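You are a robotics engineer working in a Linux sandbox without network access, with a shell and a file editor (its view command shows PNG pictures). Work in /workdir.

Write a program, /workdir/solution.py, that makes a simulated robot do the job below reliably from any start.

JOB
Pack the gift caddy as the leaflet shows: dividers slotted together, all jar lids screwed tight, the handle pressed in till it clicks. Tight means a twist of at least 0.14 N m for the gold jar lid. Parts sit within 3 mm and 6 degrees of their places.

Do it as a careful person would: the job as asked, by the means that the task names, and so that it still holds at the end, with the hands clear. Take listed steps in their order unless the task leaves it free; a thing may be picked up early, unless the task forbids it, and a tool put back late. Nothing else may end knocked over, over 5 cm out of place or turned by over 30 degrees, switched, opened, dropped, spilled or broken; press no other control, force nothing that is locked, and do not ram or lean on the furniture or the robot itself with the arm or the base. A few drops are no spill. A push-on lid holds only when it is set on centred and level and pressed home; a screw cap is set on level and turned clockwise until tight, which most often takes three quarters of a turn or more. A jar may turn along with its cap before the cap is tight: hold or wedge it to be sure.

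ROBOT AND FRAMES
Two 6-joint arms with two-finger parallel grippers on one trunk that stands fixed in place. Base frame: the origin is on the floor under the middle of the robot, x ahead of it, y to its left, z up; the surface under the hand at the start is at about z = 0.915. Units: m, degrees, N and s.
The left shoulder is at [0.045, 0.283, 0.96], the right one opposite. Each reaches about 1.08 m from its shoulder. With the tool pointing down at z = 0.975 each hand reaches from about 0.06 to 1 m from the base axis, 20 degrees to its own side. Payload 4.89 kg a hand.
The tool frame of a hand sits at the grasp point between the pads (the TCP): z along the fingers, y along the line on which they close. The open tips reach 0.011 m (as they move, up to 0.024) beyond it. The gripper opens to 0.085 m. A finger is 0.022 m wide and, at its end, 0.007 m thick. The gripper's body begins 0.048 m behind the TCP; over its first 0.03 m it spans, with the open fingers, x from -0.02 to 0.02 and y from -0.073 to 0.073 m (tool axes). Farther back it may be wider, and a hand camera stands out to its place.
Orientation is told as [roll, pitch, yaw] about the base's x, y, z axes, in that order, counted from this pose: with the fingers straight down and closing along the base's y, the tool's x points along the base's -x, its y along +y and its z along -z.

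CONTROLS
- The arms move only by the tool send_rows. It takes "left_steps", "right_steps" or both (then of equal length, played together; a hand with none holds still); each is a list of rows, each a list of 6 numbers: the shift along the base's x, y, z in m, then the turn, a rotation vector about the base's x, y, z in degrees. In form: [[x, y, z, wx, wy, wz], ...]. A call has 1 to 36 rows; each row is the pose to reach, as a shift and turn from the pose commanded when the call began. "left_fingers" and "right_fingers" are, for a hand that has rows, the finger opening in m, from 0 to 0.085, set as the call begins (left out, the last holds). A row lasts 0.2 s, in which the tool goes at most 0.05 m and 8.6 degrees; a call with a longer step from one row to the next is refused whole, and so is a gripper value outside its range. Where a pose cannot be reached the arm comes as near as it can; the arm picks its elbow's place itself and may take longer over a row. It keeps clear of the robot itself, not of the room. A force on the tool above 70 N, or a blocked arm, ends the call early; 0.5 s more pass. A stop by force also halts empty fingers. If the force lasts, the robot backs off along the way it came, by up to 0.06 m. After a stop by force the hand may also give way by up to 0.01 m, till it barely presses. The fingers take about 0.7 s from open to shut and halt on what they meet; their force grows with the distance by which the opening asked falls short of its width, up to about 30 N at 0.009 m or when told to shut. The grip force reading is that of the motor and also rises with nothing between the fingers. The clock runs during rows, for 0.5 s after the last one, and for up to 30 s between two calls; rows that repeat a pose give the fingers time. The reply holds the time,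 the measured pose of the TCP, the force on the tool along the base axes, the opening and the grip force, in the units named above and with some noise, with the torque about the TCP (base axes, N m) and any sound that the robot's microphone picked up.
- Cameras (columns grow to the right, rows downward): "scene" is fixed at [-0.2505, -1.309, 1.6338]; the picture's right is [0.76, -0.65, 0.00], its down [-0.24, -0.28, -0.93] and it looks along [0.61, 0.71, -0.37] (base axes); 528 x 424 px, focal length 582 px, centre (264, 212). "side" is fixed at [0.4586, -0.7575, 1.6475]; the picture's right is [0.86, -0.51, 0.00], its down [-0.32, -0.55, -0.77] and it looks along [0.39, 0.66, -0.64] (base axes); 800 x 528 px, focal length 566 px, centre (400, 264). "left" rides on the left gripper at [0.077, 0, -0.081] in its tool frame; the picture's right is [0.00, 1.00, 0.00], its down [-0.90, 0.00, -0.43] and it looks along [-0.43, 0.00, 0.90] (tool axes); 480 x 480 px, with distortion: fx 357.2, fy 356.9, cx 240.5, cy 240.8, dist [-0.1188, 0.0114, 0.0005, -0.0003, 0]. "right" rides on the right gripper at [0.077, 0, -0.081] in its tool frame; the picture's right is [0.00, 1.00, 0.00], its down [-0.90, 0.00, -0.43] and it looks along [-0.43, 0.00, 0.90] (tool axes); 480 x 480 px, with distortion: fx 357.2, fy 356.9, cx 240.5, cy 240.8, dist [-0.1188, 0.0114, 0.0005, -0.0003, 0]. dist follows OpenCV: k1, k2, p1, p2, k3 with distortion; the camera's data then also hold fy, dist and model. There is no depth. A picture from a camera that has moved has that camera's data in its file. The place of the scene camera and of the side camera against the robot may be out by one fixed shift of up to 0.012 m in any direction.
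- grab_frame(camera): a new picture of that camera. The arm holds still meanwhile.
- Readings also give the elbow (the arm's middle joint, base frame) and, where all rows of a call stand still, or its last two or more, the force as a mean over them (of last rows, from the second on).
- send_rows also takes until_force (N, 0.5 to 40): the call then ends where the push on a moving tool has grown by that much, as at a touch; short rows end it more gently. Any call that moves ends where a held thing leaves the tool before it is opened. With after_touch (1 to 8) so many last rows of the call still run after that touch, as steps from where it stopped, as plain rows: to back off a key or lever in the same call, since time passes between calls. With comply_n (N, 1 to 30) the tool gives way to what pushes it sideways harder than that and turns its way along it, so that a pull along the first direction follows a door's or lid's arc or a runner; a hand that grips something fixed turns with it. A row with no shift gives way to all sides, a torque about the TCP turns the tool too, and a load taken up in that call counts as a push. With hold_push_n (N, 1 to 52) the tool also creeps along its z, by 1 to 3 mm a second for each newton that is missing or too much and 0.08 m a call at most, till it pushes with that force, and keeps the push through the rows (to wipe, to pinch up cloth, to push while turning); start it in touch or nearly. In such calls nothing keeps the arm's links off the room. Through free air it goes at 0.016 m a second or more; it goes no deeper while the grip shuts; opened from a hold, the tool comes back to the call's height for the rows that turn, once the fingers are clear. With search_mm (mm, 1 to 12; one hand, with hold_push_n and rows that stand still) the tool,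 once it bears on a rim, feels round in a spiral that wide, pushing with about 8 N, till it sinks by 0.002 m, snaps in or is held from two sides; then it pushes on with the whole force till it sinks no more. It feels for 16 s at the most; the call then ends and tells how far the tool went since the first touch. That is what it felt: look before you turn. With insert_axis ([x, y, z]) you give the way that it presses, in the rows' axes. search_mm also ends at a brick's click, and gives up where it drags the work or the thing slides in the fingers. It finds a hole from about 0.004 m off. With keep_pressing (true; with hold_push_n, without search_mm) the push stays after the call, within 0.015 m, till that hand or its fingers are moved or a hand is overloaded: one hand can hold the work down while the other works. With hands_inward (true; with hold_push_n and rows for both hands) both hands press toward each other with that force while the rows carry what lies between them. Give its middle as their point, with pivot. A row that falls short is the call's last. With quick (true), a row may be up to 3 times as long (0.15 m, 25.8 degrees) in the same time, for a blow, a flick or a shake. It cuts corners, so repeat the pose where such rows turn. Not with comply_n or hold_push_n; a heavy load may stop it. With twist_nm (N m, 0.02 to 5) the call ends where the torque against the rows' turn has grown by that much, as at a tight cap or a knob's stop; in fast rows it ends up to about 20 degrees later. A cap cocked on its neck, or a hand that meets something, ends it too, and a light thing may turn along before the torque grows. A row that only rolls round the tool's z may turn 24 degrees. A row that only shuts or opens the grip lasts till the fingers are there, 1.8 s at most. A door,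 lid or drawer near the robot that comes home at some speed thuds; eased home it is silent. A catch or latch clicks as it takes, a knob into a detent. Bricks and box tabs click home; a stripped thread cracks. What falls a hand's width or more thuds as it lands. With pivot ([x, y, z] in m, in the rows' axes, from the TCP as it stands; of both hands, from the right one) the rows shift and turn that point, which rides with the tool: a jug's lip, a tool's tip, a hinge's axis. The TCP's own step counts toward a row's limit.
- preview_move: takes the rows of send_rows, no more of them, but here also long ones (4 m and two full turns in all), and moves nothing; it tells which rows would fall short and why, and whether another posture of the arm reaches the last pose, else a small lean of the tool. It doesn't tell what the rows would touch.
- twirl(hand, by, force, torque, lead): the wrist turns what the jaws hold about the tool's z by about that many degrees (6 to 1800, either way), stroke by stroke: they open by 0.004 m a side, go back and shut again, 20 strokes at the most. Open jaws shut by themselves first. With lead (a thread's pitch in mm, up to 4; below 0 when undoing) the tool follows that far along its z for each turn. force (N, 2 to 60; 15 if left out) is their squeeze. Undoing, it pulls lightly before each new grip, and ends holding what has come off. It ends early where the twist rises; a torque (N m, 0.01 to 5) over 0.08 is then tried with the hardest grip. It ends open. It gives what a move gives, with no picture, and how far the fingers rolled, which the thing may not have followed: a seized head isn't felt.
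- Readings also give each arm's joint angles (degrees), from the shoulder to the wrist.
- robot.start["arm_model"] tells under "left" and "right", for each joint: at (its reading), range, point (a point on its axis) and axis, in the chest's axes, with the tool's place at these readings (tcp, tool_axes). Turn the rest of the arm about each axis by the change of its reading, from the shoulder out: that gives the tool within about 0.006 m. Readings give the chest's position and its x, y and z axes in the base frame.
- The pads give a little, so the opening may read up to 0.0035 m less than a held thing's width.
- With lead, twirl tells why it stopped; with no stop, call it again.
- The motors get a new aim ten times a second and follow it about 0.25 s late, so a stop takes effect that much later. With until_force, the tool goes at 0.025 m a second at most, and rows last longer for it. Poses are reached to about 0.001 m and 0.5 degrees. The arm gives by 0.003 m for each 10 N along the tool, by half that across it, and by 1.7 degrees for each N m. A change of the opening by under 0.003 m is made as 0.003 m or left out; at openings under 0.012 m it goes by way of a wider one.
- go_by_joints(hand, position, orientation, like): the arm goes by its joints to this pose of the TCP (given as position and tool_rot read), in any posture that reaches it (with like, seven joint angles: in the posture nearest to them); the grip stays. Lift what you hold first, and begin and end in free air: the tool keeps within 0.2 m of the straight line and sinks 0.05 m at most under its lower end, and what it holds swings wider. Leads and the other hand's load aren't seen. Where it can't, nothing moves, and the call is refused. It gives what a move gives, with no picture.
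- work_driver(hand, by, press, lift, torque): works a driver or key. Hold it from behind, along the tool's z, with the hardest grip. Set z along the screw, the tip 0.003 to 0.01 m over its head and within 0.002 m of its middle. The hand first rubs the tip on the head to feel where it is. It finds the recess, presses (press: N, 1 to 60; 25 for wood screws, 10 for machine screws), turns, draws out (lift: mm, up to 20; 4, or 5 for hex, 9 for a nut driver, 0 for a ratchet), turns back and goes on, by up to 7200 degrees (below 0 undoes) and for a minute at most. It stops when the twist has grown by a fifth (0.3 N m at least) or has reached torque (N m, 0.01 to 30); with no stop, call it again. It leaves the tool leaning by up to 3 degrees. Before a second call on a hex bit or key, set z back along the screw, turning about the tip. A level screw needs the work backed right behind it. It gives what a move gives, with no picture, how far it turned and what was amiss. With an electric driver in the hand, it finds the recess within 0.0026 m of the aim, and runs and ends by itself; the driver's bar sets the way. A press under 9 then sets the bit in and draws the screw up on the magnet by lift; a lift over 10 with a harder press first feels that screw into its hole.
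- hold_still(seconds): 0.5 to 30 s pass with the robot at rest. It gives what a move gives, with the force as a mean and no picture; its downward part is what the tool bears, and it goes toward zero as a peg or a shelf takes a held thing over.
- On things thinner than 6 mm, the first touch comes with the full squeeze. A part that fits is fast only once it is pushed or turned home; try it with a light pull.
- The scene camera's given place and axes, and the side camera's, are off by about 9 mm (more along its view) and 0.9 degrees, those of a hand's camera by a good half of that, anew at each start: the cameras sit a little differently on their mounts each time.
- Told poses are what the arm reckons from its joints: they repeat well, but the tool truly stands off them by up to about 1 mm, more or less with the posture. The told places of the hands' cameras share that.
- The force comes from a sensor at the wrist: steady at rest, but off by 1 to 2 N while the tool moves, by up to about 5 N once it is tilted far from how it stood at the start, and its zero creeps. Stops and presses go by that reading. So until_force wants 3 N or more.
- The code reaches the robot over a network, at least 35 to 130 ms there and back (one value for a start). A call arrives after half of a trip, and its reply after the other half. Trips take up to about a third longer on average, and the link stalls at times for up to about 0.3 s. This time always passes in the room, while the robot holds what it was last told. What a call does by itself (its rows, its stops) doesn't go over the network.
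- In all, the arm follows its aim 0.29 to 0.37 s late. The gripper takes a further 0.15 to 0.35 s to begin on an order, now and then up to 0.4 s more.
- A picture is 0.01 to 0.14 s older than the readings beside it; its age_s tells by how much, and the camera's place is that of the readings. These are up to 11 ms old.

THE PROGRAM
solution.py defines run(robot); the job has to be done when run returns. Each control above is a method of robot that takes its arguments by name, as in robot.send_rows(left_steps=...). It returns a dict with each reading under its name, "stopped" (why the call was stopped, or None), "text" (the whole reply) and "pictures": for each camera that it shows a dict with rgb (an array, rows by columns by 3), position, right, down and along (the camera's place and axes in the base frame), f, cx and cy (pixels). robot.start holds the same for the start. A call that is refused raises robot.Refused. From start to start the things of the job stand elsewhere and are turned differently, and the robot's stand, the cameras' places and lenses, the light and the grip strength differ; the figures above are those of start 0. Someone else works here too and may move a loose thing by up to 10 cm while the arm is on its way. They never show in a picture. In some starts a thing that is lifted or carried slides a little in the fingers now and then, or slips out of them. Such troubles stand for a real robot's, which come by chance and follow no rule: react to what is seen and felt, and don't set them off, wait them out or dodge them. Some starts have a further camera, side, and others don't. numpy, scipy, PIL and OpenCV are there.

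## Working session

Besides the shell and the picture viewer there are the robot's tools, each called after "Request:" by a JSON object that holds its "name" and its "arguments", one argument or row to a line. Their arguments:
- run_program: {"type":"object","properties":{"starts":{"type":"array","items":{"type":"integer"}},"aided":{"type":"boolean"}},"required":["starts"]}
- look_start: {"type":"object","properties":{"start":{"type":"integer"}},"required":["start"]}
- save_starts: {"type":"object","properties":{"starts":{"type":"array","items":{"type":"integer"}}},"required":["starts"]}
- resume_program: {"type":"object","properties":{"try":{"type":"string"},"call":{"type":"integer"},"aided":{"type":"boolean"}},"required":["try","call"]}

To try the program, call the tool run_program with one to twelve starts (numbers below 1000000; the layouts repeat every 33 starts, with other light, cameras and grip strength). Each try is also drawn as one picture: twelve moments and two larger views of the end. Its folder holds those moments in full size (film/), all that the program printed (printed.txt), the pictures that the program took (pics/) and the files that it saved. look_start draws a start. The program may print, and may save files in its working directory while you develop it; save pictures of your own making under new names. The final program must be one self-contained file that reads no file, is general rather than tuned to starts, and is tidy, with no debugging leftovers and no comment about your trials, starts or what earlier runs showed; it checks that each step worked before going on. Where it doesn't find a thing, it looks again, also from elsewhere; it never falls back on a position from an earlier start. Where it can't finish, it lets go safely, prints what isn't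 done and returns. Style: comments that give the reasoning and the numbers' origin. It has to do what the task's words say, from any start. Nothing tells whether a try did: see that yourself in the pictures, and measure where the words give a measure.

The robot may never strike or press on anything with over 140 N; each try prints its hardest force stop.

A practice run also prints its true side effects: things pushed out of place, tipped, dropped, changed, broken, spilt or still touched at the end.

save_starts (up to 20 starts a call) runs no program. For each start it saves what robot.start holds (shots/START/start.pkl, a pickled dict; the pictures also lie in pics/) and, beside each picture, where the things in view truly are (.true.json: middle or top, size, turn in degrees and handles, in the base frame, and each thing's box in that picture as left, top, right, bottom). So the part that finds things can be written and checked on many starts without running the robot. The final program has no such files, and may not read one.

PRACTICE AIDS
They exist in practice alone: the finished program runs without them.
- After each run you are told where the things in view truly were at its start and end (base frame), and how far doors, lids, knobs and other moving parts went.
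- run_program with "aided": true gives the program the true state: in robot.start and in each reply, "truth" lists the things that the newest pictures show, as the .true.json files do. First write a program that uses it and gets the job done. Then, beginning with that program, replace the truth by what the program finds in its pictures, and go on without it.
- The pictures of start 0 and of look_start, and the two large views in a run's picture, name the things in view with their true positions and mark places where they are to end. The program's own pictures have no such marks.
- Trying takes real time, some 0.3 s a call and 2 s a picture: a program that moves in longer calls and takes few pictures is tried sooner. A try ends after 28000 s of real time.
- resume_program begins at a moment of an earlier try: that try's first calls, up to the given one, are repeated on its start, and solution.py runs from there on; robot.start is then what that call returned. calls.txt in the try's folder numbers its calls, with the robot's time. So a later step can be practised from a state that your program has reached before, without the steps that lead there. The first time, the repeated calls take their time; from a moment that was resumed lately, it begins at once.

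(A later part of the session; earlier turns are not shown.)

```bash
cd /workdir && ls && ls dev tmp runs && cat dev/p10_motion.py
```

```text
dev
pics
runs
shots
solution.py
start0
tmp
dev:
offline.py
p10_motion.py
p20_view.py
p30_shapes.py
p40_fit.py
x1.py
x2.py
x_base.py
x_collect.py

runs:
003_start10
004_start0
005_start0
005_start10
006_start13
006_start15
006_start17
006_start18
006_start19
006_start29
006_start31
006_start5
007_start5

tmp:
a.png
b.png
c.png
dm.py
geo.py
mont.py
recon.py
rect.py
side0.png
side1.png
side2.png
side3.png
side4.png
side5.png
start5
t1.py
t2.py
t3.py
t4.py
tab.py
import cv2
import numpy as np
from scipy import ndimage
from scipy.optimize import least_squares
from scipy.spatial.transform import Rotation

# ---------------------------------------------------------------------------------------------
# Frames and motion
# ---------------------------------------------------------------------------------------------

COUNTER = 0.915                               # height of the work top, from the task
DOWN = np.diag([-1.0, 1.0, -1.0])             # tool axes (columns) at roll = pitch = yaw = 0
UP = np.array([0.0, 0.0, 1.0])
CAMERA_AT = np.array([0.077, 0.0, -0.081])    # hand camera in the tool frame, from the task
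CAMERA_ALONG = np.array([-0.4305, 0.0, 0.9026])
OPEN = 0.085


class Trouble(Exception):
    """A step did not work; the caller may try it again."""


def vec(*values):
    return np.array(values, float)


def unit(v):
    return v / np.linalg.norm(v)


def turn(rotvec_deg):
    return Rotation.from_rotvec(np.radians(rotvec_deg)).as_matrix()


def rotvec(R):
    return Rotation.from_matrix(R).as_rotvec(degrees=True)


def about_z(deg):
    return turn([0.0, 0.0, deg])


def heading(deg):
    return vec(np.cos(np.radians(deg)), np.sin(np.radians(deg)), 0.0)


def bearing(v):
    return float(np.degrees(np.arctan2(v[1], v[0])))


def wrap(deg, period=360.0):
    return (deg + period / 2) % period - period / 2


def tool(yaw, lean=(0.0, 0.0, 0.0)):
    """Tool axes: fingers down, turned by yaw, then leaned by a level rotation vector."""
    return turn(lean) @ about_z(yaw) @ DOWN


def yaw_and_lean(R):
    """The inverse of tool()."""
    axis = np.cross(-UP, R[:, 2])
    size = np.linalg.norm(axis)
    lean = axis / max(size, 1e-12) * np.degrees(np.arctan2(size, -R[2, 2]))
    return bearing(-(turn(-lean) @ R)[:, 0]), lean


def tip_reach(width):
    """How far the finger tips stand beyond the TCP. Each finger swings on a 57 mm link, which
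    gives the task's 11 mm when open and 24 mm when shut."""
    return 0.024 - 0.057 + np.sqrt(0.057 ** 2 - (width / 2 - 0.006) ** 2)


class Arm:
    """One arm with its gripper and camera. Every move is planned from the measured pose, so a
    stop or a row that falls short leaves no error behind."""

    def __init__(self, link, name):
        self.link, self.name = link, name
        self.side = 1.0 if name == "left" else -1.0
        model = link.robot.start["arm_model"][name]
        self.shoulder = np.array(model["point"][0]) + link.robot.start["chest position"]
        self.mount = np.zeros(6)              # the camera's offset from its told place
        self.asked_width = OPEN

    def read(self, key):
        return np.array(self.link.reply[f"{self.name}_{key}"], float)

    @property
    def p(self):
        return self.read("position")

    @property
    def R(self):
        return Rotation.from_euler("xyz", self.read("tool_rot"), degrees=True).as_matrix() @ DOWN

    @property
    def width(self):
        return float(self.read("width"))

    @property
    def force(self):
        return self.read("wrist_force")

    @property
    def torque(self):
        return self.read("ft_torque")

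    def posture(self, p, R):
        """(length to spare before the elbow is straight, turn of the last joint) at a pose.
        The link lengths are those of robot.start["arm_model"]: 0.425 + 0.392 m to the wrist,
        which stands 0.134 m beside the arm's plane, then 0.1 m and 0.242 m to the TCP."""
        w = p - 0.242 * R[:, 2] - self.shoulder
        out = np.hypot(w[0], w[1])
        if out < 0.25:
            return -1.0, 0.0
        azimuth = bearing(w) + self.side * np.degrees(np.arcsin(0.134 / out))
        ahead, across = heading(azimuth), heading(azimuth + 90)
        link = unit(np.cross(R[:, 2], across))
        wrist = w - 0.1 * link
        spare = 0.817 - np.hypot(wrist @ ahead, wrist[2])
        roll = np.degrees(np.arctan2(-R[:, 0] @ np.cross(link, R[:, 2]), -R[:, 0] @ link))
        return spare, roll

    def can_reach(self, p, R, spare=0.004):
        left, roll = self.posture(p, R)
        return left >= spare and abs(roll) < 168     # the joint ends at 175 degrees

    def send(self, rows, fingers=None, **options):
        args = {f"{self.name}_steps": [[float(x) for x in row] for row in rows]}
        if fingers is not None:
            self.asked_width = args[f"{self.name}_fingers"] = float(np.clip(fingers, 0.0, OPEN))
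        return self.link.call("send_rows", **args, **options)

    def path(self, points, R=None, fingers=None, step=0.04, **options):
        """Goes through the points, turning to R on the way; the reply tells of a stop.
        The yaw runs the way round that keeps the last joint inside its range."""
        p0, R0 = self.p, self.R
        R = R0 if R is None else R
        corners = np.array([p0] + list(points))
        along = np.r_[0, np.cumsum(np.linalg.norm(np.diff(corners, axis=0), axis=1) + 1e-9)]
        (yaw0, lean0), (yaw1, lean1) = yaw_and_lean(R0), yaw_and_lean(R)
        roll = self.posture(corners[-1], R)[1] - self.posture(p0, R0)[1]
        sweep = roll + wrap(yaw1 - yaw0 - roll)
        # A row may turn 8.6 degrees; the ramps below make the fastest row 1.25 times the mean.
        count = 1.25 * max(along[-1] / step, np.hypot(sweep, np.linalg.norm(lean1 - lean0)) / 7.5)
        count = max(int(np.ceil(count)), 1)
        t = np.arange(1, count + 1) / count
        t = np.where(t < 0.2, t * t / 0.32, np.where(t > 0.8, 1 - (1 - t) ** 2 / 0.32, 1.25 * t - 0.125))
        poses = [(np.array([np.interp(s * along[-1], along, c) for c in corners.T]),
                  tool(yaw0 + s * sweep, lean0 + s * (lean1 - lean0))) for s in t]
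        poses.append(poses[-1])
        # Calls of 22 rows stay under half a turn, where a rotation vector is unambiguous.
        for chunk in np.array_split(np.arange(len(poses)), int(np.ceil(len(poses) / 22))):
            rows = [np.r_[poses[i][0] - p0, rotvec(poses[i][1] @ R0.T)] for i in chunk]
            reply = self.send(rows, fingers, **options)
            if reply["stopped"]:
                break
            p0, R0 = poses[chunk[-1]]
            fingers = None
        return reply

    def go(self, p, R=None, via=(), fingers=None, step=0.04, exact=False):
        """A move through free air that has to arrive."""
        R = self.R if R is None else R
        reply = self.path([*via, p], R, fingers, step)
        if reply["stopped"]:
            raise Trouble(f"the {self.name} arm was stopped: {reply['stopped']}")
        for _ in range(3):
            miss, twist = np.linalg.norm(self.p - p), np.linalg.norm(rotvec(R @ self.R.T))
            if (miss < 0.0003 and twist < 0.15) if exact else (miss < 0.003 and twist < 1.5):
                break
            self.path([p], R)
        if np.linalg.norm(self.p - p) > 0.004:
            raise Trouble(f"the {self.name} arm does not reach {np.round(p, 3)}")

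    def fingers(self, width):
        self.send([np.zeros(6)] * 2, width)
        return self.width

    def picture(self):
        shot = self.link.robot.grab_frame(camera=self.name)["pictures"][self.name]
        return View(shot, self)


class Link:
    """The robot, with its newest readings."""

    def __init__(self, robot):
        self.robot, self.reply = robot, robot.start

    def call(self, control, **args):
        self.reply = getattr(self.robot, control)(**args)
        return self.reply
```

```bash
cd /workdir && cat dev/p20_view.py dev/p30_shapes.py
```

```text
# ---------------------------------------------------------------------------------------------
# Pictures
# ---------------------------------------------------------------------------------------------

class View:
    """A hand camera's picture with the geometry to go between pixels and the base frame."""

    def __init__(self, shot, arm):
        self.rgb = np.asarray(shot["rgb"])[..., :3].astype(np.float32)
        self.told_p = np.array(shot["position"], float)
        axes = np.array([shot["right"], shot["down"], shot["along"]], float).T
        self.told_axes = Rotation.from_matrix(axes).as_matrix()
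        self.K = vec([shot["f"], 0, shot["cx"]], [0, shot["fy"], shot["cy"]], [0, 0, 1])
        self.dist = np.array(shot["dist"], float)
        self.tool_p, self.tool_R, self.width = arm.p, arm.R, arm.width
        self.set_mount(arm.mount)
        self.clear = self.outside_fingers()
        # For edges: brightness, and colour differences that shadows and speckle hardly change.
        smooth = cv2.GaussianBlur(self.rgb, (0, 0), 0.7)
        r, g, b = np.moveaxis(np.log(smooth + 25), -1, 0)
        self.tones = np.dstack([smooth.mean(-1), 120 * (r - g), 90 * (b - g)]).astype(np.float32)

    def set_mount(self, mount):
        self.p = self.told_p + self.told_axes @ mount[:3]
        self.axes = self.told_axes @ turn(mount[3:])

    def project(self, points):
        """Pixels of points; those far outside the lens's field come out off the picture."""
        c = (points - self.p) @ self.axes
        depth = np.maximum(c[..., 2], 1e-3)
        x, y = c[..., 0] / depth, c[..., 1] / depth
        r2 = np.minimum(x * x + y * y, 2.0)
        k1, k2, p1, p2, k3 = self.dist
        radial = 1 + r2 * (k1 + r2 * (k2 + r2 * k3))
        u = x * radial + 2 * p1 * x * y + p2 * (r2 + 2 * x * x)
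        v = y * radial + 2 * p2 * x * y + p1 * (r2 + 2 * y * y)
        return np.stack([u * self.K[0, 0] + self.K[0, 2], v * self.K[1, 1] + self.K[1, 2]], -1)

    def rays(self, pixels):
        flat = cv2.undistortPointsIter(np.array(pixels, float).reshape(-1, 1, 2), self.K, self.dist,
                                       None, None, (cv2.TERM_CRITERIA_COUNT, 12, 0))[:, 0]
        return np.c_[flat, np.ones(len(flat))] @ self.axes.T

    def on_level(self, pixels, z):
        """Where the pixels' rays meet the level plane at height z."""
        rays = self.rays(pixels)
        return self.p + rays * ((z - self.p[2]) / np.minimum(rays[:, 2:], -1e-3))

    def outside_fingers(self):
        """Mask of the pixels that the camera's own gripper leaves free."""
        hidden = np.zeros(self.rgb.shape[:2], np.uint8)
        tip = tip_reach(self.width)
        # Cuts through a finger, as the pictures show it: (behind the tip, half width, thickness).
        cuts = [(0.0, 0.011, 0.007), (0.007, 0.011, 0.012), (0.028, 0.013, 0.016),
                (0.042, 0.019, 0.030), (0.065, 0.019, 0.050), (0.085, 0.019, 0.060)]
        for side in (-1, 1):
            for pair in zip(cuts, cuts[1:]):
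                corners = vec(*[(x * half, side * (self.width / 2 + y * thick), tip - back)
                                for back, half, thick in pair for x in (-1, 1) for y in (0, 1)])
                pixels = self.project(self.tool_p + corners @ self.tool_R.T)
                cv2.fillConvexPoly(hidden, cv2.convexHull(np.round(pixels).astype(np.int32)), 1)
        return (cv2.dilate(hidden, np.ones((7, 7), np.uint8)) == 0).astype(np.float32)

    def sample(self, image, pixels):
        """Bilinear values of a picture-sized array at pixels of any shape; 0 outside."""
        flat = np.clip(pixels, -9, 2000).reshape(-1, 2).astype(np.float32)
        padded = np.pad(flat, ((0, -len(flat) % 512), (0, 0))).reshape(-1, 512, 2)
        values = cv2.remap(image, padded, None, cv2.INTER_LINEAR)
        return values.reshape(-1, *image.shape[2:])[:len(flat)].reshape(pixels.shape[:-1] + image.shape[2:])

    def sees(self, points):
        return self.sample(self.clear, self.project(points)) > 0.99


def level_grid(centre, half, step, z):
    """Points of a level square, indexed [x, y]."""
    ticks = np.arange(-half, half + step / 2, step)
    x, y = np.meshgrid(centre[0] + ticks, centre[1] + ticks, indexing="ij")
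    return np.stack([x, y, np.full_like(x, z)], -1)


def speckle(view, grid):
    """The picture laid onto a grid with only its fine pattern left, and where it is valid."""
    pixels = view.project(grid)
    grey = np.log(view.sample(view.rgb, pixels).mean(-1) + 10)
    fine = cv2.GaussianBlur(grey, (0, 0), 1.0) - cv2.GaussianBlur(grey, (0, 0), 5.0)
    return fine, view.sample(view.clear, pixels) > 0.99


def peak_offset(a, b, c):
    """Where a parabola through three equally spaced values peaks, from the middle one."""
    return np.clip(0.5 * (a - c) / np.minimum(a - 2 * b + c, -1e-9), -0.5, 0.5)


def speckle_matches(one, other, grid, search):
    """Pixel pairs that show the same spot of the counter in two views."""
    (a, a_valid), (b, b_valid) = speckle(one, grid), speckle(other, grid)
    half, pairs = 20, []
    edge = half + search
    for i in range(edge, len(grid) - edge, 24):
        for j in range(edge, len(grid) - edge, 24):
            patch = np.s_[i - half:i + half + 1, j - half:j + half + 1]
            # Speckle is faint; a strong pattern is the edge of something that stands up.
            if not (a_valid[patch].all() and b_valid[patch].all()) or np.abs(a[patch]).max() > 0.2:
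                continue
            score = cv2.matchTemplate(b[i - edge:i + edge + 1, j - edge:j + edge + 1], a[patch],
                                      cv2.TM_CCOEFF_NORMED)
            r, c = np.unravel_index(score.argmax(), score.shape)
            if score[r, c] > 0.65 and 0 < r < 2 * search and 0 < c < 2 * search:
                shift = vec(r - search + peak_offset(*score[r - 1:r + 2, c]),
                            c - search + peak_offset(*score[r, c - 1:c + 2]), 0)
                pairs.append([grid[i, j], grid[i, j] + shift * (grid[1, 0, 0] - grid[0, 0, 0])])
    pairs = np.array(pairs).reshape(-1, 2, 3)
    return one.project(pairs[:, 0]), other.project(pairs[:, 1])


def solve_mount(views):
    """The camera's offset on its mount: the one with which all views lay the counter's speckle
    on the same spots. Returns it with the remaining misfit (m) and the number of matches."""
    centre = np.mean([v.tool_p for v in views], 0)
    grid = level_grid(centre, 0.15, 0.0006, COUNTER)
    x = np.zeros(7)                                   # shift, turn, height of the counter
    spread = vec(0.005, 0.005, 0.005, 0.6, 0.6, 0.6, 0.001)     # the task's error figures
    for search in (34, 6):                            # 20 mm covers twice the mount's error
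        sets = [(a, b, *speckle_matches(a, b, grid, search))
                for k, a in enumerate(views) for b in views[k + 1:]]
        sets = [s for s in sets if len(s[2])]
        if sum(len(s[2]) for s in sets) < 60:
            return x[:6], np.inf, 0

        def misfit(x):
            for v in views:
                v.set_mount(x[:6])
            gaps = [(a.on_level(pa, COUNTER + x[6]) - b.on_level(pb, COUNTER + x[6]))[:, :2]
                    for a, b, pa, pb in sets]
            return np.r_[np.concatenate(gaps).ravel() / 0.0002, x / spread]

        x = least_squares(misfit, x, loss="soft_l1", x_scale=spread).x
        gaps = misfit(x)[:-7] * 0.0002
    solve_mount.h = x[6]
    return x[:6], float(np.median(np.abs(gaps))), len(gaps) // 2


# ---------------------------------------------------------------------------------------------
# Shapes. Each stands on z = 0 of its own frame; labels and the caddy's heart face its -y.
# ---------------------------------------------------------------------------------------------

class Pose:
    def __init__(self, p, R=np.eye(3)):
        self.p, self.R = np.array(p, float), R

    def __call__(self, points):
        return self.p + np.asarray(points) @ self.R.T

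    def __matmul__(self, other):
        return Pose(self(other.p), self.R @ other.R)

    def local(self, points):
        return (np.asarray(points) - self.p) @ self.R

    @property
    def inverse(self):
        return Pose(-self.p @ self.R, self.R.T)

    @property
    def yaw(self):
        return bearing(self.R[:, 0])

    @property
    def tilt(self):
        return float(np.degrees(np.arccos(np.clip(self.R[2, 2], -1, 1))))


class Boxes:
    """A shape made of boxes, each given as (x0, x1, y0, y1, z0, z1) in mm."""

    def __init__(self, boxes, spacing=0.004):
        boxes = np.array(boxes, float) / 1000
        self.lo, self.hi = boxes[:, 0::2], boxes[:, 1::2]
        self.height = self.hi[:, 2].max()
        self.middle = (self.lo.min(0) + self.hi.max(0)) / 2
        points, tangents, faces, normals = [], [], [], []
        eye = np.eye(3)
        for lo, hi in zip(self.lo, self.hi):
            mid, half = (lo + hi) / 2, (hi - lo) / 2
            ticks = [(np.arange(n) + 0.5) / n * 2 - 1 for n in np.ceil(2 * half / spacing).astype(int)]
            for k in range(3):
                i, j = (k + 1) % 3, (k + 2) % 3
                for a in (-1, 1):
                    for b in (-1, 1):
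                        line = mid + half * (a * eye[i] + b * eye[j] + ticks[k][:, None] * eye[k])
                        # Where another box touches, the edge is no outer edge of the whole.
                        line = line[~self.inside(line + 1e-4 * (a * eye[i] - b * eye[j]))
                                    & ~self.inside(line - 1e-4 * (a * eye[i] - b * eye[j]))]
                        points.append(line)
                        tangents.append(np.tile(eye[k], (len(line), 1)))
                    u, v = [g.reshape(-1, 1) for g in np.meshgrid(ticks[i][::2], ticks[j][::2])]
                    faces.append(mid + half * (a * eye[k] + u * eye[i] + v * eye[j]))
        self.points, self.tangents = np.concatenate(points), np.concatenate(tangents)
        self.faces = np.concatenate(faces)

    def inside(self, points):
        return ((points[..., None, :] > self.lo) & (points[..., None, :] < self.hi)).all(-1).any(-1)

    def hides(self, points, eye):
        """Whether the shape lies between each point and the eye (slab test)."""
        ray = (eye - points)[:, None] + 1e-12
        t0, t1 = (self.lo + 5e-5 - points[:, None]) / ray, (self.hi - 5e-5 - points[:, None]) / ray
        enter, leave = np.minimum(t0, t1).max(-1), np.maximum(t0, t1).min(-1)
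        return ((enter < leave) & (leave > 0) & (enter < 1)).any(-1)

    def edges(self, eye):
        shown = ~self.hides(self.points, eye)
        return self.points[shown], self.tangents[shown]

    def surface(self, eye):
        return self.faces[~self.hides(self.faces, eye)]


class Turned:
    """A round shape, given by its outline as (radius, height) in mm from the foot to the top.
    The rings listed in `marked` show as edges even where they are not on the silhouette."""

    def __init__(self, outline, marked, spacing=0.003):
        self.outline, self.marked, self.spacing = np.array(outline, float) / 1000, marked, spacing
        self.height = self.outline[:, 1].max()
        self.middle = vec(0, 0, self.height / 2)
        closed = np.r_[[[0, self.outline[0, 1]]], self.outline, [[0, self.outline[-1, 1]]]]
        self.strips = list(zip(closed, closed[1:]))
        self.normals = [unit(vec(b[1] - a[1], a[0] - b[0])) for a, b in self.strips]
        self.faces = np.concatenate([self.ring(*(a + (b - a) * t), 2 * spacing)[0] for a, b in self.strips
                                     for t in self.ticks(a, b, 2 * spacing)])

    @staticmethod
    def ticks(a, b, spacing):
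        count = int(np.ceil(np.linalg.norm(b - a) / spacing))
        return (np.arange(count) + 0.5) / count

    @staticmethod
    def ring(r, z, spacing):
        angle = np.linspace(0, 2 * np.pi, int(np.ceil(2 * np.pi * r / spacing)), endpoint=False)
        c, s = np.cos(angle), np.sin(angle)
        return np.c_[r * c, r * s, z + 0 * c], np.c_[-s, c, 0 * c]

    def inside(self, points):
        radius = np.interp(points[..., 2], self.outline[:, 1], self.outline[:, 0], 0, 0)
        return np.hypot(points[..., 0], points[..., 1]) < radius - 2e-4

    def hides(self, points, eye):
        ray = eye - points
        ray /= np.linalg.norm(ray, axis=1, keepdims=True)
        nearest = ((self.middle - points) * ray).sum(1, keepdims=True)
        steps = np.maximum(nearest + np.linspace(-0.6, 0.6, 50) * max(self.height, 0.05), 0.002)
        return self.inside(points[:, None] + steps[..., None] * ray[:, None]).any(1)

    def edges(self, eye):
        points, tangents = [], []
        for k, (r, z) in enumerate(self.outline):
            ring, along = self.ring(r, z, self.spacing)
            facing = [((eye - ring) * np.c_[ring[:, :2] / r * n[0], n[1] + 0 * ring[:, 2]]).sum(1) > 0
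                      for n in self.normals[k:k + 2]]
            keep = (facing[0] | facing[1]) if k in self.marked else (facing[0] ^ facing[1])
            points.append(ring[keep])
            tangents.append(along[keep])
        for (a, b), n in zip(self.strips[1:-1], self.normals[1:-1]):
            # The rays graze a cone where its normal is square to them.
            grazing = (n @ a - n[1] * eye[2]) / (n[0] * np.hypot(eye[0], eye[1]) + 1e-12)
            for sign in (-1, 1) if abs(grazing) < 1 else ():
                out = heading(bearing(eye) + sign * np.degrees(np.arccos(grazing)))
                line = a + (b - a) * self.ticks(a, b, self.spacing)[:, None]
                points.append(line[:, :1] * out + line[:, 1:] * UP)
                tangents.append(np.tile(unit((b - a)[0] * out + (b - a)[1] * UP), (len(line), 1)))
        points, tangents = np.concatenate(points), np.concatenate(tangents)
        shown = ~self.hides(points, eye)
        return points[shown], tangents[shown]

    def surface(self, eye):
        return self.faces[~self.hides(self.faces, eye)]


def mirrored(*boxes):
    """The boxes with their mirror images in x and y, each once."""
    return sorted({(*sorted((a * x0, a * x1)), *sorted((b * y0, b * y1)), z0, z1)
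                   for x0, x1, y0, y1, z0, z1 in boxes for a in (-1, 1) for b in (-1, 1)})


def make_caddy(xi=120, xo=128.5, yi=60, yo=66.5, rim=50, w=16, gap=6.3, seat=117, top=136):
    return Boxes(mirrored((-xo, xo, -yo, yo, 0, 6), (-xo, xo, yi, yo, 6, rim), (xi, xo, -yi, yi, 6, rim),
                          (xi, xo, -w, w, rim, seat), (xi, xo, gap, w, seat, top)))


def make_long(l=119, t=1.5, h=42, s=2):
    return Boxes(mirrored((-l, l, -t, t, 0, 21), (s, 60 - s, -t, t, 21, h), (60 + s, l, -t, t, 21, h)), 0.003)


def make_short(l=59, t=1.5, h=42, s=2):
    return Boxes(mirrored((-l, l, -t, t, 21, h), (s, l, -t, t, 0, 21)), 0.003)


def make_tin(w=23.5, h=76, b=22.5, skirt=64):
    return Boxes([(-b, b, -b, b, 0, skirt), (-w, w, -w, w, skirt, h)], 0.003)


def make_handle(l=130, e=134, w=6, h=14, we=10, z0=0.001, he=14.001):
    return Boxes(mirrored((-l, l, -w, w, z0, h), (l, e, -we, we, 0, he)))


def make_jar(r=23.5, sh=50, rn=19.7, zn=54, rj=17, zj=60):
    return Turned([(r - 2, 0), (r, 3), (r, sh), (rn, zn), (rj, zn + 0.1), (rj, zj)], (3, 5))


def make_bottle(r=23, sh=52, rn=10, zn=71, rc=11.7, zc=78, h=92):
    return Turned([(r - 2, 0), (r, 3), (r, sh), (rn, zn), (rn, zc), (rc, zc + 0.1), (rc, h)], (5, 6))


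def make_lid(r=23, h=13):
    return Turned([(r, 0), (r, h)], (1,))
```

```bash
cd /workdir && cat dev/p40_fit.py dev/offline.py dev/x_collect.py dev/x2.py tmp/dm.py tmp/mont.py
```

```text
# ---------------------------------------------------------------------------------------------
# Fitting shapes to pictures
# ---------------------------------------------------------------------------------------------

def shown_edges(shape, pose, view, others=()):
    """Points and directions (base frame) of the shape's edges that the view should show."""
    points, tangents = shape.edges(pose.local(view.p))
    points, tangents = pose(points), tangents @ pose.R.T
    keep = view.sees(points)
    for other, place in others:
        keep[keep] = ~other.hides(place.local(points[keep]), place.local(view.p))
    return points[keep], tangents[keep]


def edge_normals(view, points, tangents):
    """Pixels of edge points with the unit vectors along and across the edge in the picture."""
    pixels = view.project(points)
    along = view.project(points + 1e-4 * tangents) - pixels
    along /= np.linalg.norm(along, axis=1, keepdims=True) + 1e-12
    return pixels, along, along[:, ::-1] * [1, -1]


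def nearest_edges(view, points, tangents, reach):
    """Seeks the picture's edge within `reach` pixels across each model edge.
    Gives the pixel found, the direction across the edge and a weight from 0 to 1."""
    pixels, along, across = edge_normals(view, points, tangents)
    offsets = np.arange(-reach - 1, reach + 1.25, 0.5)
    strip = (pixels[:, None, None] + offsets[:, None, None] * across[:, None, None]
             + np.arange(-2, 2.1)[:, None] * along[:, None, None])
    profile = view.sample(view.tones, strip).mean(2)
    strength = np.linalg.norm(profile[:, 2:] - profile[:, :-2], axis=-1)
    middle, offsets = strength[:, 1:-1], offsets[2:-2]
    peaks = (middle >= strength[:, :-2]) & (middle >= strength[:, 2:])
    merit = peaks * np.sqrt(middle) * np.exp(-0.5 * (offsets / (0.8 * reach)) ** 2)
    rows, best = np.arange(len(points)), merit.argmax(1)
    shift = offsets[best] + 0.5 * peak_offset(*[strength[rows, best + k] for k in range(3)])
    found = middle[rows, best] * peaks[rows, best]
    return pixels + shift[:, None] * across, across, found ** 2 / (found ** 2 + EDGE_STEP ** 2)


EDGE_STEP = 5.0     # tone change per pixel that counts as half an edge; grain gives about 1 to 2


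def fit(shape, guess, views, spread, others=(), reaches=(5, 3, 2, 2)):
    """Moves the pose till the shape's edges lie on the pictures' edges. `spread` says how far the
    guess may be off: x, y, z of its middle in m, and turns about x, y, z in degrees.
    Gives the pose and the share of its shown edges that the pictures bear out."""
    spread = np.array(spread, float)
    centre, x, support = guess(shape.middle), np.zeros(6), 0.0

    def posed(x):
        R = turn(x[3:]) @ guess.R
        return Pose(centre + x[:3] - R @ shape.middle, R)

    for reach in reaches:
        pose, seen = posed(x), []
        for view in views:
            points, tangents = shown_edges(shape, pose, view, others)
            if len(points) >= 5:
                seen.append((view, pose.local(points), *nearest_edges(view, points, tangents, reach)))
        if not seen:
            return guess, 0.0
        weight = np.concatenate([s[4] for s in seen])

        def gaps(x):
            pose = posed(x)
            return np.concatenate([((v.project(pose(q)) - at) * across).sum(1) for v, q, at, across, _ in seen])

        for _ in range(4):
            gap = gaps(x)
            slope = np.stack([(gaps(x + step) - gap) / step.sum()
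                              for step in np.diag([1e-5] * 3 + [1e-2] * 3)], 1) * spread
            # Neighbouring edge points err together, so each counts as if good to 2 pixels only.
            w = weight / (1 + (gap / (0.25 * reach)) ** 2) / 2.0 ** 2
            x = x - spread * np.linalg.solve(slope.T @ (slope * w[:, None]) + np.eye(6),
                                             slope.T @ (w * gap) + x / spread)
        support = float(np.mean(weight * (np.abs(gaps(x)) < 1.2)))
    return posed(x), support

import pickle,glob,os,sys,time,types
src=''.join(open(f).read() for f in sorted(glob.glob('/workdir/dev/p[0-9]*.py')))
exec(compile(src,'parts','exec'))
np.set_printoptions(precision=4,suppress=True,linewidth=170)
def load(run): return pickle.load(open(run+'/data.pkl','rb'))
def mkview(d,mount=None):
    arm=types.SimpleNamespace(p=d['p'],R=d['R'],width=d['width'],mount=np.zeros(6) if mount is None else mount)
    return View(d['shot'],arm)
def mounts(run):
    f=run+'/mounts.pkl'
    if not os.path.exists(f):
        S=load(run)['shots']
        pickle.dump({h:solve_mount([mkview(S[f'{h[0]}cal{i}']) for i in range(5)])[0] for h in('left','right')},open(f,'wb'))
    return pickle.load(open(f,'rb'))
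def views(run):
    D=load(run); M=mounts(run)
    return {k:mkview(d,M[d['arm']]) for k,d in D['shots'].items()},D['truth']
def bgr(v,sc=1): return cv2.resize(np.ascontiguousarray(v.rgb[...,::-1].astype(np.uint8)),None,fx=sc,fy=sc,interpolation=cv2.INTER_CUBIC)
def dots(im,px,col,sc=1,r=1):
    for u,w in np.reshape(px,(-1,2)):
        if abs(u)<5000 and abs(w)<5000: cv2.circle(im,(int((u+.5)*sc*16-8),int((w+.5)*sc*16-8)),int(r*16),col,-1,cv2.LINE_AA,4)
def grid_im(ims,cols):
    ims=list(ims); H=max(i.shape[0] for i in ims); W=max(i.shape[1] for i in ims)
    ims=[cv2.copyMakeBorder(i,0,H-i.shape[0],0,W-i.shape[1],cv2.BORDER_CONSTANT) for i in ims]
    while len(ims)%cols: ims.append(ims[0]*0)
    return np.vstack([np.hstack(ims[i:i+cols]) for i in range(0,len(ims),cols)])
def ortho(v,o,ex,ey,xr,yr,s=5,step=10):
    """rectify onto plane o+a*ex+b*ey, ranges in mm, b upward"""
    a=np.arange(xr[0],xr[1],1/s); b=np.arange(yr[1],yr[0],-1/s); A,B=np.meshgrid(a,b)
    P=o+A[...,None]/1000*np.array(ex)+B[...,None]/1000*np.array(ey)
    px=v.project(P).astype(np.float32)
    im=cv2.remap(v.rgb,px,None,cv2.INTER_CUBIC)[...,::-1].clip(0,255).astype(np.uint8).copy()
    for x in range(int(np.ceil(xr[0]/step))*step,int(xr[1]),step):
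        for y in range(int(np.ceil(yr[0]/step))*step,int(yr[1]),step):
            cv2.circle(im,(int(round((x-xr[0])*s)),int(round((yr[1]-y)*s))),1,(255,255,0),-1)
        cv2.putText(im,str(x),(int((x-xr[0])*s)-8,im.shape[0]-3),0,.35,(255,255,255),1)
    for y in range(int(np.ceil(yr[0]/step))*step,int(yr[1]),step): cv2.putText(im,str(y),(0,int((yr[1]-y)*s)+3),0,.35,(255,255,255),1)
    return im
import pickle
SHOTS={}
class View:
    def __init__(s,shot,arm): s.d=dict(shot=shot,p=arm.p,R=arm.R,width=arm.width,arm=arm.name)
def run(robot):
    link=Link(robot); L,Rr=Arm(link,'left'),Arm(link,'right')
    T=robot.start['truth']; G={t['name']:t for t in T}
    def snap(a,name):
        SHOTS[name]=a.picture().d
    def look(a,name,target,dist,R,**k):
        p=np.array(target)-R@CAMERA_ALONG*dist-R@CAMERA_AT
        if not a.can_reach(p,R): return
        a.go(p,R,**k); snap(a,name)
    for a,y in ((L,0.25),(Rr,-0.25)):
        n=a.name[0]
        p=vec(0.58,y,1.10)
        a.go(p,tool(0)); snap(a,n+'cal0')
        a.go(p,tool(90)); snap(a,n+'cal1')
        a.go(p+[0,0,0.05],tool(45,(0,15,0))); snap(a,n+'cal2')
        a.go(p+[0,0,-0.02],tool(-45,(10,10,0))); snap(a,n+'cal3')
        a.go(p,tool(-90)); snap(a,n+'cal4')
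        a.go(p,tool(0),fingers=0.0); snap(a,n+'cal5')
        a.go(vec(0.66,0.55 if a is L else -0.42,1.28),tool(0),fingers=OPEN); snap(a,n+'ov0')
        a.go(vec(0.66,0.18 if a is L else -0.15,1.28),tool(0)); snap(a,n+'ov1')
        if a is L:
            c=vec(*G['pine gift caddy']['centre'][:2],0.95)
            look(a,'cad0',c,0.36,tool(0))
            look(a,'cad1',c,0.34,tool(80))
            look(a,'cad2',c,0.34,tool(-80))
            d=vec(*G['long card divider']['centre'][:2],0.95)+[-0.09,0,0]
            look(a,'brd0',d,0.33,tool(0))
            look(a,'brd1',d,0.30,tool(80))
            look(a,'brd2',d,0.30,tool(-80))
            if abs(G['pine gift caddy']['yaw']-40)<1:
                C=vec(*G['pine gift caddy']['centre'][:2],0.915); Q=about_z(40)
                a.go(vec(0.65,0.2,1.2),tool(0))
                for k,(q,dist,yw) in enumerate([((-.12,0,.10),.2,40),((-.12,0,.10),.2,-50),((-.12,0,.1),.2,130),((-.12,0,.07),.25,-140),((0,.06,.04),.22,130),((-.05,-.06,.04),.22,-50)]):
                    a.go(a.p*[1,1,0]+[0,0,1.16]); look(a,f'det{k}',C+Q@vec(*q),dist,tool(yw))
            a.go(a.p*[1,1,0]+[0,0,1.2]); a.go(vec(0.45,0.45,1.25),tool(0))
        else:
            c=vec(*G['strawberry jam jar']['centre'][:2],0.95)+[0.03,0,0]
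            look(a,'try0',c,0.34,tool(0))
            look(a,'try1',c,0.32,tool(80,(0,-5,0)))
            look(a,'try2',c,0.32,tool(-80,(0,-5,0)))
    if abs(G['pine gift caddy']['yaw']-40)<1:
        a=Rr; m=vec(*G['maple syrup bottle']['centre']); 
        look(a,'hnd0',m+[0.07,0.06,-0.035],0.23,tool(-70,(0,-20,0)))
        look(a,'hnd1',m+[0.08,-0.17,-0.035],0.23,tool(70,(0,-20,0)))
        look(a,'hnd2',m+[0.08,-0.05,-0.035],0.27,tool(0,(0,-10,0)))
        m=vec(*G['apricot jam jar']['centre']); 
        a.go(vec(0.65,-0.3,1.15),tool(0))
        look(a,'jar0',m+[0,-0.1,0],0.22,tool(0,(0,-25,0)))
        look(a,'jar1',m+[0,-0.1,0],0.22,tool(0,(0,10,0)))
    pickle.dump(dict(shots=SHOTS,truth=T),open('data.pkl','wb'))
import pickle
SHOTS={}
class View:
    def __init__(s,shot,arm): s.d=dict(shot=shot,p=arm.p,R=arm.R,width=arm.width,arm=arm.name)
def run(robot):
    link=Link(robot); L,Rr=Arm(link,'left'),Arm(link,'right')
    T=robot.start['truth']; G={t['name']:t for t in T}
    def snap(a,name):
        SHOTS[name]=a.picture().d
        pickle.dump(dict(shots=SHOTS,truth=T),open('data.pkl','wb'))
    def look(a,name,target,dist,R,**k):
        p=np.array(target)-R@CAMERA_ALONG*dist-R@CAMERA_AT
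        if not a.can_reach(p,R): print('no',name); return
        a.go(p,R,**k); snap(a,name)
    for a,y in ((L,0.25),(Rr,-0.25)):
        n=a.name[0]
        p=vec(0.58,y,1.10)
        a.go(p,tool(0)); snap(a,n+'cal0')
        a.go(p,tool(90)); snap(a,n+'cal1')
        a.go(p+[0,0,0.05],tool(45,(0,15,0))); snap(a,n+'cal2')
        a.go(p+[0,0,-0.02],tool(-45,(10,10,0))); snap(a,n+'cal3')
        a.go(p,tool(-90)); snap(a,n+'cal4')
        a.go(p,tool(0),fingers=0.0); snap(a,n+'cal5')
        for w in (0.0,0.046,0.085):
            a.go(vec(0.55,y,0.95),tool(0),fingers=w)
            r=a.path([vec(0.55,y,0.915)],step=0.001,until_force=4)
            link.call('hold_still',seconds=0.6)
            print(n,w,a.p,a.force,a.width,r['stopped'])
        a.go(vec(0.55,y,1.1))
    a=Rr; m=vec(*G['apricot jam jar']['centre'])
    look(a,'jar0',m+[0,-0.035,0],0.23,tool(0,(0,-40,0)))
    look(a,'jar1',m+[-0.02,-0.1,0],0.22,tool(0,(0,-10,0)))
    a.go(vec(0.75,-0.3,1.12),tool(0))
    m=vec(*G['maple syrup bottle']['centre'])
    look(a,'hnd0',m+[0.07,0.06,-0.035],0.25,tool(-60,(0,-20,0)))
    look(a,'hnd1',m+[0.08,-0.17,-0.035],0.25,tool(60,(0,-20,0)))
    look(a,'hnd2',m+[0.08,-0.05,-0.035],0.27,tool(0,(0,-10,0)))
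    look(a,'hnd3',m+[0.08,-0.15,-0.035],0.24,tool(-100,(0,-22,0)))
import sys,pickle,cv2,numpy as np
# dm.py out scale cols run names...
out=sys.argv[1]; sc=float(sys.argv[2]); cols=int(sys.argv[3]); ims=[]
for a in sys.argv[4:]:
    if '/' in a: D=pickle.load(open(a+'/data.pkl','rb'))['shots']; tag=a.split('start')[-1]; continue
    if a not in D: continue
    im=cv2.resize(np.ascontiguousarray(D[a]['shot']['rgb'][::-1,::-1,::-1]),None,fx=sc,fy=sc,interpolation=cv2.INTER_CUBIC)
    cv2.putText(im,tag+' '+a,(5,15),0,0.5,(0,255,255),1); ims.append(im)
while len(ims)%cols: ims.append(ims[0]*0)
cv2.imwrite(out,np.vstack([np.hstack(ims[i:i+cols]) for i in range(0,len(ims),cols)]))
import sys,pickle,cv2,numpy as np
# usage: mont.py out scale cols files...
out=sys.argv[1]; sc=float(sys.argv[2]); cols=int(sys.argv[3]); ims=[]
for f in sys.argv[4:]:
    if f.endswith('pkl'):
        r=pickle.load(open(f,'rb')); p=list(r['pictures'].values())[0]; im=p['rgb'][:,:,::-1]
    else: im=cv2.imread(f)
    if im.shape[0]==480 and im.shape[1]==480 and 'norot' not in out: im=im[::-1,::-1]
    im=cv2.resize(np.ascontiguousarray(im),None,fx=sc,fy=sc,interpolation=cv2.INTER_CUBIC)
    cv2.putText(im,f.split('/')[-1],(5,15),0,0.5,(0,255,255),1)
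    ims.append(im)
H=max(i.shape[0] for i in ims); W=max(i.shape[1] for i in ims)
ims=[cv2.copyMakeBorder(i,0,H-i.shape[0],0,W-i.shape[1],cv2.BORDER_CONSTANT) for i in ims]
while len(ims)%cols: ims.append(ims[0]*0)
cv2.imwrite(out,np.vstack([np.hstack(ims[i:i+cols]) for i in range(0,len(ims),cols)]))
```

```bash
cd /workdir && python tmp/dm.py tmp/a.png 1.0 4 runs/006_start18 lov0 lov1 rov1 rov0 cad0 brd0 try0 try1 && python tmp/dm.py tmp/b.png 1.3 3 runs/007_start5 hnd0 hnd1 hnd2 hnd3 jar0 jar1; cat tmp/t4.py
```

```text
exec(open('/workdir/dev/offline.py').read())
import inspect
runs=[r for r in sorted(glob.glob('runs/00[567]_*')) if os.path.exists(r+'/data.pkl')]
DATA={r:views(r) for r in runs}
def tpose(t): return Pose([*t['centre'][:2],t['foot_top_z'][0]],about_z(t['yaw']))
def cases(key,pref):
    for r,(V,T) in DATA.items():
        vs=[v for k,v in V.items() if k[:3] in pref]
        for t in T:
            if key in t['name'] and not t['tilt'] and vs: yield r,t,vs
def tune(make,cs,names):
    par={k:v.default for k,v in inspect.signature(make).parameters.items()}
    poses=[c[0] for c in cs]
    for it in range(3):
        sh=make(**par); rows=[];rhs=[]
        for i,(p0,vs) in enumerate(cs):
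            poses[i],sup=fit(sh,poses[i] if it else p0,vs,[.003,.003,.0003,.05,.05,2],reaches=(4,2) if it==0 else (2,))
        for n in names:
            sc=[]
            for d in(-1.5,-1,-.5,0,.5,1,1.5):
                s2=make(**{**par,n:par[n]+d}); tot=0;cnt=0
                for p,(p0,vs) in zip(poses,cs):
                    for v in vs:
                        P,Tn=shown_edges(s2,p,v)
                        if len(P)<5: continue
                        px,al,ac=edge_normals(v,P,Tn)
                        g=np.linalg.norm(v.sample(v.tones,px+.5*ac)-v.sample(v.tones,px-.5*ac),axis=-1)
                        tot+=np.sqrt(g).sum(); cnt+=len(g)
                sc.append(tot/cnt)
            k=int(np.argmax(sc)); par[n]=round(par[n]+(k-3)*.5+(0.5*float(peak_offset(*sc[k-1:k+2])) if 0<k<6 else 0),2)
        print(make.__name__,par)
    return par,poses
if __name__=='__main__':
  for make,key,pref,names in((make_caddy,'caddy',['cad'],'xi xo yi yo rim w gap seat top'),(make_long,'long',['brd'],'l t h s'),(make_short,'short',['brd'],'l t h s'),(make_tin,'tin',['brd'],'w h b'),(make_jar,'m jar',['try','jar'],'r sh rn zn rj zj'),(make_bottle,'bottle',['try','hnd'],'r sh rc zc h'),(make_lid,'lid',['try','jar'],'r h')):
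    cs=list(cases(key,pref))[:10] if key!='m jar' else list(cases(key,pref))[::2]
    par,poses=tune(make,[(tpose(t),vs) for r,t,vs in cs],names.split())
    E=np.array([np.r_[(p.p-tpose(t).p)*1000,wrap(p.yaw-t['yaw'])] for p,(r,t,vs) in zip(poses,cs)])
    print('   err mean',E.mean(0),'sd',E.std(0),'max',abs(E).max(0))
```

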